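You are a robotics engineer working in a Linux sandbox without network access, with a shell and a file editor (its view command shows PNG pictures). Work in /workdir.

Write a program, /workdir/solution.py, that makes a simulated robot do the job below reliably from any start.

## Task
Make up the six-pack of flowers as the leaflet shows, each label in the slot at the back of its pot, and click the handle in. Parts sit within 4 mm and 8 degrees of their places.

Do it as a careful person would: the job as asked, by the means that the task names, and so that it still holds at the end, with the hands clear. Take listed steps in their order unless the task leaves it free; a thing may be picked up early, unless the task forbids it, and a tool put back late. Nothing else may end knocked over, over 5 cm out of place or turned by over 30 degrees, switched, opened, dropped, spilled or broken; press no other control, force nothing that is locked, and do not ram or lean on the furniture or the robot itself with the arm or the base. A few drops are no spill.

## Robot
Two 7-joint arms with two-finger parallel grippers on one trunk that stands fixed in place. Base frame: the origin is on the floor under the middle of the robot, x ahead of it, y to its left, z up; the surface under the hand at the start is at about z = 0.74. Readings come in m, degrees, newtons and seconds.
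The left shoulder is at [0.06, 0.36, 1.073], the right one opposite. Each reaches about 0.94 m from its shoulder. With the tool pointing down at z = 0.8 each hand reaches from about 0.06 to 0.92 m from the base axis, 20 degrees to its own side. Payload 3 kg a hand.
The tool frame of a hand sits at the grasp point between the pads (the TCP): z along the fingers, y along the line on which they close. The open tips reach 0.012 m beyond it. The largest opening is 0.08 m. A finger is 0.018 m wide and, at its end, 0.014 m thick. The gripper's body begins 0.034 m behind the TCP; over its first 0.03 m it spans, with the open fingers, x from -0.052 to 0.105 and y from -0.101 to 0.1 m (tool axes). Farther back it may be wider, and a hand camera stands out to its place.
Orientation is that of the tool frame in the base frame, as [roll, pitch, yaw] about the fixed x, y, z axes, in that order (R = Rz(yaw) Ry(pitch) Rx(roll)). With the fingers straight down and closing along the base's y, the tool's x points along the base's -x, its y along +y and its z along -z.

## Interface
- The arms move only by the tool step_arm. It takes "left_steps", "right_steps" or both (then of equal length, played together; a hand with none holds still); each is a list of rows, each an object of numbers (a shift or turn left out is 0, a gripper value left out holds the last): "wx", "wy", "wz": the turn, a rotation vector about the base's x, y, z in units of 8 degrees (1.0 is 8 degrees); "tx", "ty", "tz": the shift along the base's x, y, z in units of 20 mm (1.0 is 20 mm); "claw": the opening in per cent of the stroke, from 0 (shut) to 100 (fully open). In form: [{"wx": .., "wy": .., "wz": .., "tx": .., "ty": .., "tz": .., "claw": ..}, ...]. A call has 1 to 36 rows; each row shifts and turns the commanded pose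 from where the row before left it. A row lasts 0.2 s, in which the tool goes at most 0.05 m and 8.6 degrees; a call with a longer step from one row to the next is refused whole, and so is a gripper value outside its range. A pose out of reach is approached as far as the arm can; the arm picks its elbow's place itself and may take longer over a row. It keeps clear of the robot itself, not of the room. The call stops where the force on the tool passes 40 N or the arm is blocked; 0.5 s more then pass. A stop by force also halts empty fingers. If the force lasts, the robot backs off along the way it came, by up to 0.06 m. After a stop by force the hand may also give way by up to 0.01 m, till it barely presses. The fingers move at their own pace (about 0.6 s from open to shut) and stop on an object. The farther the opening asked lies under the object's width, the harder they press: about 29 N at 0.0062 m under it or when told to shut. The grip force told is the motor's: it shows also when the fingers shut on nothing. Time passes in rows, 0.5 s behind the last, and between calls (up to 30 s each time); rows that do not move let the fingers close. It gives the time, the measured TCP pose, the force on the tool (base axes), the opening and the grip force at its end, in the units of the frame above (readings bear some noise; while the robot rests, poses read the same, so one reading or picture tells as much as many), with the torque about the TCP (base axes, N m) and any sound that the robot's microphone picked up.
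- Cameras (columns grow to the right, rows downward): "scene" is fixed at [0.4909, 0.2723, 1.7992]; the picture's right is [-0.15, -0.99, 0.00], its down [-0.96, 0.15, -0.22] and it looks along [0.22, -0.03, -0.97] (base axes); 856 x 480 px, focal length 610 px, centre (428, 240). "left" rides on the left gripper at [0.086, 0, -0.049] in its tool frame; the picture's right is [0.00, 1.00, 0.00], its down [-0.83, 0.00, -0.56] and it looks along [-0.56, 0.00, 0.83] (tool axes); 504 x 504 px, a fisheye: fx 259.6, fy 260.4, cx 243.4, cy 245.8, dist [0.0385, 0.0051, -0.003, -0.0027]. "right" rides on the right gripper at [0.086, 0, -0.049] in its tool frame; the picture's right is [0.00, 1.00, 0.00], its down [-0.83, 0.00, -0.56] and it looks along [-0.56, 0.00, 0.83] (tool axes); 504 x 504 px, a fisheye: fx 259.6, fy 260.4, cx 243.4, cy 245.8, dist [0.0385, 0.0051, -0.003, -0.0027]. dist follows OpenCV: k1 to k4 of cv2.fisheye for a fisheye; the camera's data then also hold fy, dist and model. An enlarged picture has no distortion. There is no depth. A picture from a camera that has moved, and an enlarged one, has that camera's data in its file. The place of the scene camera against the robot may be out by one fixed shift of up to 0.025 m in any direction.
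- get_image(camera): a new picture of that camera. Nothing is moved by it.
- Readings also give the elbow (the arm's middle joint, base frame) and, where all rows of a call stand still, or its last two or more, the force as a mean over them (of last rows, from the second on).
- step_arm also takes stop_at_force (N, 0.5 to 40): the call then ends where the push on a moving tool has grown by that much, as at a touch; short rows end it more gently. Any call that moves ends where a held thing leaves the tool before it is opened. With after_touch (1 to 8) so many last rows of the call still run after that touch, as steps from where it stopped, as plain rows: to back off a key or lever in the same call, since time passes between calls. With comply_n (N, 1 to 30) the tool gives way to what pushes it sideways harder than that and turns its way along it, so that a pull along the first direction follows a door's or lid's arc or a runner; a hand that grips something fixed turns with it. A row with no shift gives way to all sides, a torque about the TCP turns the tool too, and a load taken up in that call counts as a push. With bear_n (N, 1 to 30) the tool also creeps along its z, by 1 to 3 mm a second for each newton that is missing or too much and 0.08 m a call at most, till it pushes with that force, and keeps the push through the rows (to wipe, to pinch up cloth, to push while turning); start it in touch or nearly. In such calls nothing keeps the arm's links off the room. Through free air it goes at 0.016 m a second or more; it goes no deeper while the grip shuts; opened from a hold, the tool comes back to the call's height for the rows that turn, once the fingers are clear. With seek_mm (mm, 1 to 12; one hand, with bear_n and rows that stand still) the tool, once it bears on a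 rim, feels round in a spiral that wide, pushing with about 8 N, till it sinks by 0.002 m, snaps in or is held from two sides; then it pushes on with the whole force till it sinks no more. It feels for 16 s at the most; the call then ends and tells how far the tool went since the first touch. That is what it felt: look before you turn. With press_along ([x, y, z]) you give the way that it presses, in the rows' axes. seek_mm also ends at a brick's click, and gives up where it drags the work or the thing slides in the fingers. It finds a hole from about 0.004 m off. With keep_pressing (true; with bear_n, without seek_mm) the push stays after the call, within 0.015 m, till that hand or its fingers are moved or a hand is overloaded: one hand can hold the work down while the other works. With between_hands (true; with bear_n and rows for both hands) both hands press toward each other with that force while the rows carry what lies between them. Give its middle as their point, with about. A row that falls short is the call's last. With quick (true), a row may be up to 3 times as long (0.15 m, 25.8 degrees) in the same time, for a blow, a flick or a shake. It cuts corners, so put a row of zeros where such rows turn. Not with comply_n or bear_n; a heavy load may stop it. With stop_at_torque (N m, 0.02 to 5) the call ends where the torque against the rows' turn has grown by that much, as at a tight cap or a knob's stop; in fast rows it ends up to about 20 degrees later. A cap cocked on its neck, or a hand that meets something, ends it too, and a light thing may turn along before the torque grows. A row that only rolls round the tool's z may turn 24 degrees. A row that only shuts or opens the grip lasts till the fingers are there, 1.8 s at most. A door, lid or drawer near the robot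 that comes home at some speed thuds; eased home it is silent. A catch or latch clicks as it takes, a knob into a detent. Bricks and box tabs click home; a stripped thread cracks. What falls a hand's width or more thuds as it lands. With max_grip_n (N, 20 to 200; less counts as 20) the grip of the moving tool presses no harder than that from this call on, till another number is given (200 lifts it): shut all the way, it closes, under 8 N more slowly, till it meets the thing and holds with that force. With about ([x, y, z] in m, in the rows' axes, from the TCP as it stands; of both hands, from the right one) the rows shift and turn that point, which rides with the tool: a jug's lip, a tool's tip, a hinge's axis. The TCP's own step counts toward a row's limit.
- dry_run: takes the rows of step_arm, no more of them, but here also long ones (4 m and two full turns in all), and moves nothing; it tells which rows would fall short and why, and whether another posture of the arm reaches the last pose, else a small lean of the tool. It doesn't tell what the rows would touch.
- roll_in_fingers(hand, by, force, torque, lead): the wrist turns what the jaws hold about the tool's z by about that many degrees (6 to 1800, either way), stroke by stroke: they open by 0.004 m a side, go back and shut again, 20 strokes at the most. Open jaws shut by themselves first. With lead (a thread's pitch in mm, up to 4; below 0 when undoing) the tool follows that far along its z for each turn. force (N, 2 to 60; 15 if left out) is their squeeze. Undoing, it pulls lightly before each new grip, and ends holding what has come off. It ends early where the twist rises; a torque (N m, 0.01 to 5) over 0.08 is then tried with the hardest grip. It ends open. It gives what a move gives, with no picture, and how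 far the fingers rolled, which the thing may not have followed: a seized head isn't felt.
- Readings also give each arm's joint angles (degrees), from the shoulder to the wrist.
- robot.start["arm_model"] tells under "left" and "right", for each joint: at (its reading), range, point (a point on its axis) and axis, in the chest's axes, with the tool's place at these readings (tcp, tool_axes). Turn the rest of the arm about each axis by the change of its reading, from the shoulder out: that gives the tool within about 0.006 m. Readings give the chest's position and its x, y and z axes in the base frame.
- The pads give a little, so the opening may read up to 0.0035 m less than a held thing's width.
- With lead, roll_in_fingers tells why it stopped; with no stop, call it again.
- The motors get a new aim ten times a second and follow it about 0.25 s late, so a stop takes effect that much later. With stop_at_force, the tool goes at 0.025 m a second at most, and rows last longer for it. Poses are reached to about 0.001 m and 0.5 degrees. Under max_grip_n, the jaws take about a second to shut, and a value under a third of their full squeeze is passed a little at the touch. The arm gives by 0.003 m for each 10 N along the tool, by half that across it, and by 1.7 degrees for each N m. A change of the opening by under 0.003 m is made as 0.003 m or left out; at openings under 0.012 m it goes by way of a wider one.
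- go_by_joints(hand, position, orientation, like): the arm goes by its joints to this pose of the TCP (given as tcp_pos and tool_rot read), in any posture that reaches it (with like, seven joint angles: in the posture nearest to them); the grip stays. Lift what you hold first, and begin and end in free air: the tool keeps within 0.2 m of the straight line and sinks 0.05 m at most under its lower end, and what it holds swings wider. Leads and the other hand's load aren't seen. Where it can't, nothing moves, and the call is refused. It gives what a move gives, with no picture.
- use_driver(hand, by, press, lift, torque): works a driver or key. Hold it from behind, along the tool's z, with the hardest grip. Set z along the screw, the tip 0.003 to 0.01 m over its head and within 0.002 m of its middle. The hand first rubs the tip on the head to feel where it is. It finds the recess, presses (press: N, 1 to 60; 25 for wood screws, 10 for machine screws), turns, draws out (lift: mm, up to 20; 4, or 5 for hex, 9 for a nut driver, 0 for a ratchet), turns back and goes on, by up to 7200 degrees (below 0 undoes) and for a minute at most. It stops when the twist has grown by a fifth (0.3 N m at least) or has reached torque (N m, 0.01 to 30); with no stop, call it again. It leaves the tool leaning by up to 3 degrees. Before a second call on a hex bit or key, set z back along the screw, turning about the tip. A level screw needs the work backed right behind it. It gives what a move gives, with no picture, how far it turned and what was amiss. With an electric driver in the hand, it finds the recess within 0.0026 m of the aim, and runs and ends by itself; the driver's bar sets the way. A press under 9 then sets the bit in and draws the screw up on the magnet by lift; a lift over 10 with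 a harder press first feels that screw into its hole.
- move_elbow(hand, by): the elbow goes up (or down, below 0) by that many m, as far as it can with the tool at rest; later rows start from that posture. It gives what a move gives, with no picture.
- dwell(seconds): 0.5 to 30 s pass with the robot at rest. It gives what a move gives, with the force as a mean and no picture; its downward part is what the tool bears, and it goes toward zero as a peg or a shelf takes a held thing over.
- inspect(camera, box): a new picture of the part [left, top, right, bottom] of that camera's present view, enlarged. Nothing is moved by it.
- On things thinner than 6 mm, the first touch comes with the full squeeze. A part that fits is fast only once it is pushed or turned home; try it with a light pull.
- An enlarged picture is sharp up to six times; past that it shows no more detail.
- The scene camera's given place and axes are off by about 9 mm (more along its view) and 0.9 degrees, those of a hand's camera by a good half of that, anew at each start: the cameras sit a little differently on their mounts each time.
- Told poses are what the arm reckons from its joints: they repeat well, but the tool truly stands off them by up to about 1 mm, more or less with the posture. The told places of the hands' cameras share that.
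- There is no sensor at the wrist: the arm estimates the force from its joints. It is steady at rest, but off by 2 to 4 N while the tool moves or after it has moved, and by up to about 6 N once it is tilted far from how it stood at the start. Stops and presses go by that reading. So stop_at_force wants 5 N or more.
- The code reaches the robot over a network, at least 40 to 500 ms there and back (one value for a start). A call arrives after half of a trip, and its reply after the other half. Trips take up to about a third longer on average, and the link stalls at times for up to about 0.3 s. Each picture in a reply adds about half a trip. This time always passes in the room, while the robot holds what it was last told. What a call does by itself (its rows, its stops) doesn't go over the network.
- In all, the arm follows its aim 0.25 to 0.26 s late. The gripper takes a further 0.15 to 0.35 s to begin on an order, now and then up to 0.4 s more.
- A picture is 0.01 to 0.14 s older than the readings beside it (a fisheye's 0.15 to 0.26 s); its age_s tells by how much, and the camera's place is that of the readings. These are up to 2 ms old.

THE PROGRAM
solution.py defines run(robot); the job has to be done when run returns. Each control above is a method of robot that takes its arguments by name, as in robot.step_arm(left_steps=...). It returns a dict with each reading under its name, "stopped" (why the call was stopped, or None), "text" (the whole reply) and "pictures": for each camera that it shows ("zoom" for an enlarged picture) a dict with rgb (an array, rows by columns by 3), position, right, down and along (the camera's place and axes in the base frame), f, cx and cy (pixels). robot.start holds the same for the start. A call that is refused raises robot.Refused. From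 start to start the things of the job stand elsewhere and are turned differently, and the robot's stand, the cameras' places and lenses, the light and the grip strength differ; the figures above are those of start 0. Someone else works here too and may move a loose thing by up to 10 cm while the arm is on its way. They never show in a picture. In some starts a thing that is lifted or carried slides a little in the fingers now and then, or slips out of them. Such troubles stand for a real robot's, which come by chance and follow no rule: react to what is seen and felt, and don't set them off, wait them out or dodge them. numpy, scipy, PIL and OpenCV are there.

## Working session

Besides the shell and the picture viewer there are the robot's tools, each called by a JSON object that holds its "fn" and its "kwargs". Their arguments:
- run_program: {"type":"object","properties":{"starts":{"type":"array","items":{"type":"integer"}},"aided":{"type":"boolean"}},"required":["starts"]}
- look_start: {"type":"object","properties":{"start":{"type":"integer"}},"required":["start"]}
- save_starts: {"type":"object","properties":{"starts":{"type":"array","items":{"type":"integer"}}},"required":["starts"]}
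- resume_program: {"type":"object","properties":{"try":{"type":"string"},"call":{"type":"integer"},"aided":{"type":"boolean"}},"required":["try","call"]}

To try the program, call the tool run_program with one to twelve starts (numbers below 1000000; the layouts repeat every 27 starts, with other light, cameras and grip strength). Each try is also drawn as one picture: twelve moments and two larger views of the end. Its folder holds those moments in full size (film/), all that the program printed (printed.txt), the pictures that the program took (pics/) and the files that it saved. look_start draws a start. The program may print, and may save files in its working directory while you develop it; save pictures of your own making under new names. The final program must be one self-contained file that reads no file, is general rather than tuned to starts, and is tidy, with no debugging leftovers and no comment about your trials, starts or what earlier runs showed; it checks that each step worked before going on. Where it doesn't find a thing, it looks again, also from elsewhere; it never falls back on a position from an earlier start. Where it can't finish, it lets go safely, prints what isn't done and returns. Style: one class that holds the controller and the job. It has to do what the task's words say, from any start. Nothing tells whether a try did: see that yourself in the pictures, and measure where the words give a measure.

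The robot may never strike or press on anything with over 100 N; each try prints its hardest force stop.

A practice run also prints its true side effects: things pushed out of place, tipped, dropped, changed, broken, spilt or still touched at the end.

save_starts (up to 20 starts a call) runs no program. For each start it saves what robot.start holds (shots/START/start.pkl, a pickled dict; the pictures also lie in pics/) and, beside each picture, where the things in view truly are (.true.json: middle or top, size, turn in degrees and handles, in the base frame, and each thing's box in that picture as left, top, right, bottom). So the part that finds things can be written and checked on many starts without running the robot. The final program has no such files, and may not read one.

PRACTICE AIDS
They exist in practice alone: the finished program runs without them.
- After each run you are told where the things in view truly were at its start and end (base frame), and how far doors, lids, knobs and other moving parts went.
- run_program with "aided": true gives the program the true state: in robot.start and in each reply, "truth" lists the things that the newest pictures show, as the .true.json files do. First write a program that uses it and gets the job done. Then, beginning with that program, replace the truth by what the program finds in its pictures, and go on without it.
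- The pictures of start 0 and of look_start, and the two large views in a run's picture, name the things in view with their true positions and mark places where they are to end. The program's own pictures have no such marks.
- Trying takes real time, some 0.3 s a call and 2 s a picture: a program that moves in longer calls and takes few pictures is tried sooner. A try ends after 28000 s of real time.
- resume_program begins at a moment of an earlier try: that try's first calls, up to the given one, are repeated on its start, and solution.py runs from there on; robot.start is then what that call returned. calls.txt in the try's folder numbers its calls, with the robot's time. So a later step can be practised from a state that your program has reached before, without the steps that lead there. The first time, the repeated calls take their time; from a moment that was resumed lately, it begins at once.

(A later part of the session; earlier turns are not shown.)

```bash
cd /workdir && ls && cat core.py && cat ex.py
```

```text
base.py
core.py
ex.py
m1.py
meas.py
mont.py
pics
runs
shots
solution.py
start0
truths.py
v
import numpy as np, cv2, pickle, time
from scipy.spatial.transform import Rotation
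from scipy import ndimage

MM = 0.001
DOWN = np.diag([-1.0, 1.0, -1.0])
SIDE = {"left": 1, "right": -1}

def turn(axis, degrees):
    return Rotation.from_euler(axis, degrees, degrees=True).as_matrix()
def frame(position=(0, 0, 0), rotation=np.eye(3)):
    pose = np.eye(4); pose[:3, :3], pose[:3, 3] = rotation, position
    return pose
def flat(x, y, z, yaw=0.0):
    return frame((x, y, z), turn("z", yaw))
def nudge(six):
    return frame(six[:3], Rotation.from_rotvec(six[3:]).as_matrix())
def carry(pose, points):
    return np.asarray(points, float) @ pose[:3, :3].T + pose[:3, 3]
def shifted(pose, by):
    return frame(by) @ pose
def heading(pose):
    return np.degrees(np.arctan2(pose[1, 0], pose[0, 0]))
def wrap(a, period=360.0):
    return (a + period / 2) % period - period / 2
def rotvec(R):
    return Rotation.from_matrix(R).as_rotvec(degrees=True)
def hand_axes(spin=0.0, lean=0.0, toward=0.0):
    """Fingers down, spun about the vertical, then leant so that they point out toward a heading."""
    return turn("z", toward) @ turn("y", -lean) @ turn("z", spin - toward) @ DOWN
inv = np.linalg.inv

class Base:
    def __init__(self, robot):
        self.robot = robot
        self.now = dict(robot.start)
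        self.aim = {h: self.tool(h) for h in SIDE}
        self.fix = {h: np.eye(4) for h in SIDE}
        self.mount = {h: inv(self.tool(h)) @ self.camera_pose(robot.start["pictures"][h]) for h in SIDE}
        self.lens = {h: robot.start["pictures"][h] for h in SIDE}
        self.log = []
    @staticmethod
    def camera_pose(p):
        return frame(p["position"], Rotation.from_matrix(np.column_stack([p["right"], p["down"], p["along"]])).as_matrix())
    def tool(self, hand):
        return frame(self.now[hand + "_tcp_pos"], turn("xyz", self.now[hand + "_tool_rot"]))
    def split(self, hand, R):
        z = R[:, 2]; axis = np.cross([0, 0, -1.0], z)
        swing = axis / max(np.linalg.norm(axis), 1e-9) * np.arccos(np.clip(-z[2], -1, 1))
        spin = heading(Rotation.from_rotvec(-swing).as_matrix() @ R @ DOWN)
        middle = -70 * SIDE[hand]
        return swing, middle + wrap(spin - middle)
    def between(self, hand, a, b, t):
        (s0, y0), (s1, y1) = self.split(hand, a[:3, :3]), self.split(hand, b[:3, :3])
        R = Rotation.from_rotvec(s0 + t * (s1 - s0)).as_matrix() @ turn("z", y0 + t * (y1 - y0)) @ DOWN
        return frame(a[:3, 3] + t * (b[:3, 3] - a[:3, 3]), R)
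    def play(self, hand, rows, **options):
        reply = self.robot.step_arm(**{hand + "_steps": rows}, **options)
        self.now.update(reply)
        return reply
    def move(self, hand, *goals, pace=0.04, spin=7.5, claw=None, **options):
        path = [self.aim[hand]]
        for goal in goals:
            a = path[-1]
            (s0, y0), (s1, y1) = self.split(hand, a[:3, :3]), self.split(hand, goal[:3, :3])
            angle = abs(y1 - y0) + np.degrees(np.linalg.norm(s1 - s0))
            n = max(1, int(np.ceil(max(np.linalg.norm(goal[:3, 3] - a[:3, 3]) / pace, angle / spin))))
            path += [self.between(hand, a, goal, k / n) for k in range(1, n + 1)]
        rows = [dict(zip(("tx", "ty", "tz", "wx", "wy", "wz"), np.r_[(b[:3, 3] - a[:3, 3]) / 0.02, rotvec(b[:3, :3] @ a[:3, :3].T) / 8].tolist())) for a, b in zip(path, path[1:])]
        if claw is not None: rows[0]["claw"] = claw
        for k in range(0, len(rows), 36):
            reply = self.play(hand, rows[k:k + 36], **options)
            if reply["stopped"]: break
        self.aim[hand] = goals[-1]
        miss = np.linalg.norm(self.tool(hand)[:3, 3] - goals[-1][:3, 3])
        if reply["stopped"] or miss > 0.003:
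            self.aim[hand] = self.tool(hand)
            print('  short', hand, round(miss*1000,1), reply['stopped'], reply[hand+'_force'])
            return False
        return True
    def look(self, hand, points, name=None):
        lens = self.lens[hand]
        c = carry(inv(self.tool(hand) @ self.mount[hand] @ self.fix[hand]), points)
        uv = cv2.fisheye.distortPoints((c[:, :2] / c[:, 2:])[None], np.array([[lens["f"], 0, lens["cx"]], [0, lens["fy"], lens["cy"]], [0, 0, 1]]), np.array(lens["dist"], float))[0]
        size = lens["rgb"].shape[1::-1]
        box = np.r_[np.clip(uv.min(0), 0, np.subtract(size,20)), np.clip(uv.max(0), 20, size)]
        p = self.robot.inspect(camera=hand, box=box.tolist())["pictures"]["zoom"]
        view = dict(hand=hand, told=self.camera_pose(p), f=p["f"], fy=p.get('fy',p['f']), centre=np.array([p["cx"], p["cy"]]) - 0.5, rgb=p["rgb"], name=name, tool=self.tool(hand), mount=self.mount[hand], width=self.now[hand+'_grip_width'])
        self.log.append(view)
        if name: cv2.imwrite(name + '.png', p['rgb'][..., ::-1])
        return view
    def ring(self, centre, r):
        a = np.radians(np.arange(0, 360, 30))
        return np.array(centre) + r * np.c_[np.cos(a), np.sin(a), 0 * a]
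    def eye_at(self, hand, eye, R):
        return frame(np.array(eye) - R @ self.mount[hand][:3, 3], R)
    def save(self): pickle.dump(self.log, open('log.pkl', 'wb'))
    def truth(s,*names,cam='scene'):
        r=s.robot.get_image(camera=cam); T={t['name']:t for t in r.get('truth',[])}
        for n in T:
            if any(k in n for k in names): print('   T',*[v for k,v in T[n].items() if k not in('box','moves','shut_open','size')])
        return T
    def settle(self, hand, goal, tol=0.0004, tries=4, **o):
        for _ in range(tries):
            at = self.tool(hand); d = goal[:3, 3] - at[:3, 3]; r = rotvec(goal[:3, :3] @ at[:3, :3].T)
            if np.linalg.norm(d) < tol and np.linalg.norm(r) < 0.3: break
            aim = self.aim[hand]
            self.move(hand, frame(aim[:3, 3] + 0.8 * d, Rotation.from_rotvec(0.7*r, degrees=True).as_matrix() @ aim[:3, :3]), **o)
    def claw(self, hand, width, **o):
        r = self.play(hand, [{"claw": float(width / 0.08 * 100)}], **o)
        return r[hand + '_grip_width'], r[hand + '_gripper_force']
def run(robot):
    b=Base(robot)
    def shot(h,eye,spin,lean,toward,P,r,name):
        b.move(h,b.eye_at(h,eye,hand_axes(spin,lean,toward)))
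        b.look(h,b.ring(P,r),name)
    b.move('right',frame([0.5,-0.35,1.1],hand_axes(60)))
    shot('left',[0.62,0.36,1.2],0,0,0,[0.75,0.36,0.78],0.36,'sl')
    T={t['name']:t for t in robot.start['truth']}
    T.update(b.truth(cam='left'))
    C=np.array(T['plant carrier']['centre'])+[0,0,0.018]
    shot('left',C+[-0.12,0,0.24],0,0,0,C,0.15,'c0')
    shot('left',C+[-0.02,0.12,0.24],-90,0,0,C,0.15,'c1')
    shot('left',C+[0.04,0,0.28],-180,25,0,C,0.15,'c2')
    b.move('left',frame([0.5,0.5,1.1],hand_axes(-90)))
    shot('right',C+[-0.15,-0.14,0.28],45,0,0,C,0.15,'r0')
    shot('right',C+[0.0,-0.15,0.3],180,30,15,C,0.15,'r1')
    shot('right',[0.76,-0.08,1.17],180,30,0,[0.76,-0.06,0.79],0.26,'sr')
    T.update(b.truth('block',cam='right'))
    b.log.append(dict(name='truth',T=T))
    b.save()
```

```bash
cd /workdir && cat meas.py && cat m1.py && cat mont.py truths.py && ls runs runs/009_start28
```

```text
from core import *
from mont import mont
def load(run): return {p['name']:p for p in pickle.load(open(f'runs/{run}/log.pkl','rb'))}
FIX={'left':np.eye(4),'right':np.eye(4)}
def proj(v,P,fix=None):
    c=carry(inv(v['told']@(FIX[v['hand']] if fix is None else fix)),P)
    return c[...,:2]/c[...,2:]*v['f']+v['centre']
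def rect(v,pose,xr,yr,ppm=5,grid=10,gamma=1):
    xs=np.arange(xr[0],xr[1],1/ppm); ys=np.arange(yr[1],yr[0],-1/ppm)
    X,Y=np.meshgrid(xs,ys); P=carry(pose,np.stack([X,Y,X*0],-1)/1000)
    uv=proj(v,P).astype('f')
    im=cv2.remap(v['rgb'][...,::-1].copy(),uv[...,0],uv[...,1],cv2.INTER_CUBIC)
    im=((im/255)**gamma*255).astype('u1')
    if grid:
        o=im.copy()
        for x in range(int(np.ceil(xr[0]/grid))*grid,int(xr[1]),grid):
            u=int(round((x-xr[0])*ppm)); cv2.line(o,(u,0),(u,9999),(255,255,0))
            for i in (im,o): cv2.putText(i,str(x),(u+1,10),0,.33,(0,0,255))
        for y in range(int(np.ceil(yr[0]/grid))*grid,int(yr[1]),grid):
            w=int(round((yr[1]-y)*ppm)); cv2.line(o,(0,w),(9999,w),(255,255,0))
            for i in (im,o): cv2.putText(i,str(y),(0,w-1),0,.33,(0,0,255))
        im=cv2.addWeighted(im,.7,o,.3,0)
    return im
from scipy.optimize import least_squares
def box2(cx,cy,hx,hy): return [(cx-hx,cy-hy),(cx+hx,cy-hy),(cx+hx,cy+hy),(cx-hx,cy+hy)]
def outline(corners,z,dark,n=None,step=3,closed=True,trim=0.12):
    out=[]; C=np.array(corners,float)
    pairs=list(zip(C,np.roll(C,-1,0)))[:None if closed else -1]
    for i,(a,b) in enumerate(pairs):
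        l=np.linalg.norm(b-a); t=(b-a)/l
        k=n if n else max(2,int(l/step))
        for s in np.linspace(trim,1-trim,k): out.append([*((a+s*(b-a))/1000),z/1000,t[0],t[1],0,-t[1],t[0],0,dark])
    return np.array(out)
def hits(v,pr,E,reach):
    uv=pr(E[:,:3]); t=pr(E[:,:3]+1e-4*E[:,3:6])-uv; t/=np.linalg.norm(t,axis=1)[:,None]
    n=np.c_[-t[:,1],t[:,0]]; n*=np.sign(((pr(E[:,:3]+1e-4*E[:,6:9])-uv)*n).sum(1))[:,None]
    if 'sm' not in v: v['sm']=cv2.GaussianBlur(v['rgb'].astype('f'),(0,0),0.8)
    s=np.arange(-reach-1,reach+1.01,0.5)
    G=uv[:,None]+s[None,:,None]*n[:,None]
    prof=sum(cv2.remap(v['sm'],*(G+k*t[:,None]).astype('f').transpose(2,0,1),cv2.INTER_LINEAR,borderMode=cv2.BORDER_REPLICATE) for k in(-1.5,0,1.5))/3
    g=prof[:,2:]-prof[:,:-2]; s=s[1:-1]
    st=np.where(E[:,9:10]==0,np.linalg.norm(g,axis=2)/1.7,-g.mean(2)*E[:,9:10])
    pk=(st[:,1:-1]>=st[:,2:])&(st[:,1:-1]>st[:,:-2])
    k=np.argmax(st[:,1:-1]*pk*np.exp(-0.5*(s[1:-1]/reach)**2),1)+1; i=np.arange(len(E))
    a,b,c=st[i,k-1],st[i,k],st[i,k+1]
    d=s[k]+0.5*np.clip(0.5*(a-c)/np.minimum(a-2*b+c,-1e-6),-1,1)
    w=np.clip((b-1.5)/5,0,1)*pk[i,k-1]*((uv>3)&(uv<500)).all(1)
    return uv+d[:,None]*n,n,w
def bundle(items,x0,sig,reaches,verbose=True):
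    """items: list of (view, fn(x)->(pr,E))"""
    x=np.array(x0,float); x0=x.copy(); sig=np.array(sig,float)
    for reach in reaches:
        H=[]
        for v,fn in items:
            pr,E=fn(x); H.append(hits(v,pr,E,reach))
        def res(x):
            o=[]
            for (v,fn),(q,n,w) in zip(items,H):
                pr,E=fn(x); o.append(((pr(E[:,:3])-q)*n).sum(1)*w)
            return np.concatenate(o+[(x-x0)/sig*0.3])
        r=least_squares(res,x,x_scale=sig,loss='cauchy',f_scale=max(reach/5,0.4),max_nfev=12); x=r.x
    if verbose:
        o=0
        for (v,fn),(q,n,w) in zip(items,H):
            e=r.fun[o:o+len(w)][w>0.5]; o+=len(w); print(v['name'],'%.2f/%.2f'%(np.median(abs(e)),(w>0.5).mean()),end=' ')
        print()
    return x
def camfn(v,c):
    M=inv(v['told']@nudge(c[:6]))
    def pr(P):
        q=carry(M,P); return q[...,:2]/q[...,2:]*v['f']*(1+c[6])+v['centre']
    return pr
def place(pose,E):
    R=pose[:3,:3]; return np.c_[carry(pose,E[:,:3]),E[:,3:6]@R.T,E[:,6:9]@R.T,E[:,9]]
def draw(v,pr,E,k=2):
    im=cv2.resize(v['rgb'][...,::-1],None,fx=k,fy=k,interpolation=cv2.INTER_CUBIC)
    for u in pr(E[:,:3]):
        if np.all(abs(u)<2000): cv2.circle(im,tuple(np.round(((u+.5)*k-.5)*8).astype(int)),8,(0,0,255),-1,cv2.LINE_AA,3)
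    return im
FIX['left']=nudge(np.r_[np.array([-0.4,-0.6,-13.2])/1000,np.radians([0.33,0.31,-0.19])])
FIX['right']=nudge(np.r_[np.array([0.6,-0.35,9.0])/1000,np.radians([0.05,-0.18,0.7])])
UP=frame(rotation=np.array([[0,0,-1.],[-1,0,0],[0,1,0]]))
from meas import *
np.set_printoptions(suppress=True,linewidth=200)
L=load('007_start0')
def carrier(d):
    ix,iy,sy,sx,sw,lug=d
    return np.vstack([outline(box2(0,0,ix,iy),36,1,25),outline(box2(0,0,75,111),36,0,16)]+[outline(box2(0,g*sy,sx,sw),36,1,5) for g in(1,-1)]+[outline([(-lug,g*111),(-lug,g*127),(lug,g*127),(lug,g*111)],36,0,4,closed=False) for g in(1,-1)])
E0=place(flat(.752,.229,.74,-12),carrier([70,106,117,9.4,4.4,16]))
ims=[]
for n in 'c0 c1 c2 c3 r0 r1 r2'.split():
    v=L[n]; best=None
    for dz in (0,-0.012):
      x=bundle([(v,lambda x:(camfn(v,np.r_[x,0]),E0))],[0,0,dz,0,0,0],[.02]*3+[.02]*3,[14,10,8,5,3,2],False)
      x=bundle([(v,lambda x:(camfn(v,np.r_[x,0]),E0))],x,[.1]*3+[.1]*3,[3,2,2])
      print(n,np.round(x[:3]*1000,2),np.round(np.degrees(x[3:6]),2), 'base shift',np.round(v['told'][:3,:3]@x[:3]*1000,1))
    ims.append(draw(v,camfn(v,np.zeros(7)),E0,1))
mont(ims,4,'v/a.png',0.8)
import cv2, numpy as np, sys
def mont(ims, cols, out, scale=1.0):
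    ims=[cv2.imread(i) if isinstance(i,str) else i for i in ims]
    if scale!=1: ims=[cv2.resize(i,None,fx=scale,fy=scale,interpolation=cv2.INTER_AREA if scale<1 else cv2.INTER_CUBIC) for i in ims]
    h=max(i.shape[0] for i in ims); w=max(i.shape[1] for i in ims)
    rows=(len(ims)+cols-1)//cols
    M=np.zeros((rows*h,cols*w,3),np.uint8)
    for k,i in enumerate(ims):
        M[k//cols*h:k//cols*h+i.shape[0],k%cols*w:k%cols*w+i.shape[1]]=i
    cv2.imwrite(out,M)
if __name__=='__main__':
    mont(sys.argv[4:],int(sys.argv[2]),sys.argv[1],float(sys.argv[3]))
import json,pickle,numpy as np
def truth(s):
    T={}
    for c in ['scene','left','right']:
        for t in json.load(open(f'shots/{s}/pics/000_{c}.true.json'))['things']: T.setdefault(t['name'],t)
    return T
runs:
003_start3
004_start0
005_start0
006_start0
007_start0
008_start0
009_start28
009_start29
009_start32
009_start35
009_start36
009_start38
009_start39
009_start44
009_start46
009_start52

runs/009_start28:
c0.png
c1.png
c2.png
calls.txt
film
film.png
log.pkl
pics
printed.txt
r0.png
r1.png
sl.png
solution.py
sr.png
```

```bash
cd /workdir && python3 mont.py v/a.png 4 0.9 runs/009_start28/{sl,c0,c1,c2,r0,r1,sr}.png runs/009_start29/sr.png && python3 mont.py v/b.png 4 0.9 runs/009_start{32,35,36,38,39,44,46,52}/sr.png && cat shots/0/pics/000_scene.true.json | head -c 3000
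```

```text
{"time_s": 0.0, "things": [{"name": "plant carrier", "centre": [0.752, 0.229, 0.758], "size": [0.254, 0.15, 0.036], "yaw": -102.0, "tilt": 0, "foot_top_z": [0.74, 0.776], "box": [354, 177, 502, 272]}, {"name": "pot deck", "centre": [0.644, 0.507, 0.758], "size": [0.21, 0.138, 0.004], "yaw": -98.0, "tilt": 0, "foot_top_z": [0.756, 0.76], "box": [211, 268, 339, 350]}, {"name": "red flower", "centre": [0.888, -0.053, 0.768], "size": [0.052, 0.052, 0.056], "yaw": -82.0, "tilt": 0, "foot_top_z": [0.74, 0.796], "box": [556, 107, 593, 147]}, {"name": "red label", "centre": [0.623, -0.035, 0.78], "size": [0.024, 0.002, 0.07], "yaw": -89.0, "tilt": 2, "foot_top_z": [0.745, 0.815], "box": [588, 269, 607, 276]}, {"name": "yellow flower", "centre": [0.748, -0.205, 0.768], "size": [0.052, 0.052, 0.056], "yaw": -131.0, "tilt": 0, "foot_top_z": [0.74, 0.796], "box": [652, 168, 698, 210]}, {"name": "yellow label", "centre": [0.674, -0.089, 0.78], "size": [0.024, 0.002, 0.07], "yaw": -89.0, "tilt": 2, "foot_top_z": [0.745, 0.815], "box": [612, 233, 632, 244]}, {"name": "purple flower", "centre": [0.734, 0.041, 0.768], "size": [0.052, 0.052, 0.056], "yaw": -96.0, "tilt": 0, "foot_top_z": [0.74, 0.796], "box": [522, 199, 556, 233]}, {"name": "purple label", "centre": [0.672, 0.021, 0.78], "size": [0.024, 0.002, 0.07], "yaw": -89.0, "tilt": 2, "foot_top_z": [0.745, 0.815], "box": [550, 243, 567, 254]}, {"name": "white flower", "centre": [0.811, -0.073, 0.768], "size": [0.052, 0.052, 0.056], "yaw": -88.0, "tilt": 0, "foot_top_z": [0.74, 0.796], "box": [575, 147, 613, 185]}, {"name": "white label", "centre": [0.626, -0.09, 0.78], "size": [0.024, 0.002, 0.07], "yaw": -89.0, "tilt": 2, "foot_top_z": [0.745, 0.815], "box": [619, 261, 638, 271]}, {"name": "orange flower", "centre": [0.738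, -0.099, 0.768], "size": [0.052, 0.052, 0.056], "yaw": -90.0, "tilt": 0, "foot_top_z": [0.74, 0.796], "box": [598, 185, 637, 221]}, {"name": "orange label", "centre": [0.624, 0.02, 0.78], "size": [0.024, 0.002, 0.07], "yaw": -89.0, "tilt": 2, "foot_top_z": [0.745, 0.815], "box": [556, 272, 573, 281]}, {"name": "pink flower", "centre": [0.837, 0.029, 0.768], "size": [0.052, 0.052, 0.056], "yaw": -100.0, "tilt": 0, "foot_top_z": [0.74, 0.796], "box": [519, 142, 550, 178]}, {"name": "pink label", "centre": [0.673, -0.034, 0.78], "size": [0.024, 0.002, 0.07], "yaw": -89.0, "tilt": 2, "foot_top_z": [0.745, 0.815], "box": [582, 238, 599, 249]}, {"name": "carrier handle", "centre": [0.825, 0.535, 0.819], "size": [0.242, 0.018, 0.149], "yaw": -78.0, "tilt": 0, "foot_top_z": [0.745, 0.894], "box": [150, 156, 318, 237]}, {"name": "yellow flower leaves", "centre": [0.746, -0.202, 0.822], "moves": "turns", "axis": [-0.8, 0.6, 0.0], "pivot": [0.745, -0.203, 0.791], "now": 0.0, "shut_open": [0.0, 75.0], "box": [673, 173, 694, 195]}]}
```

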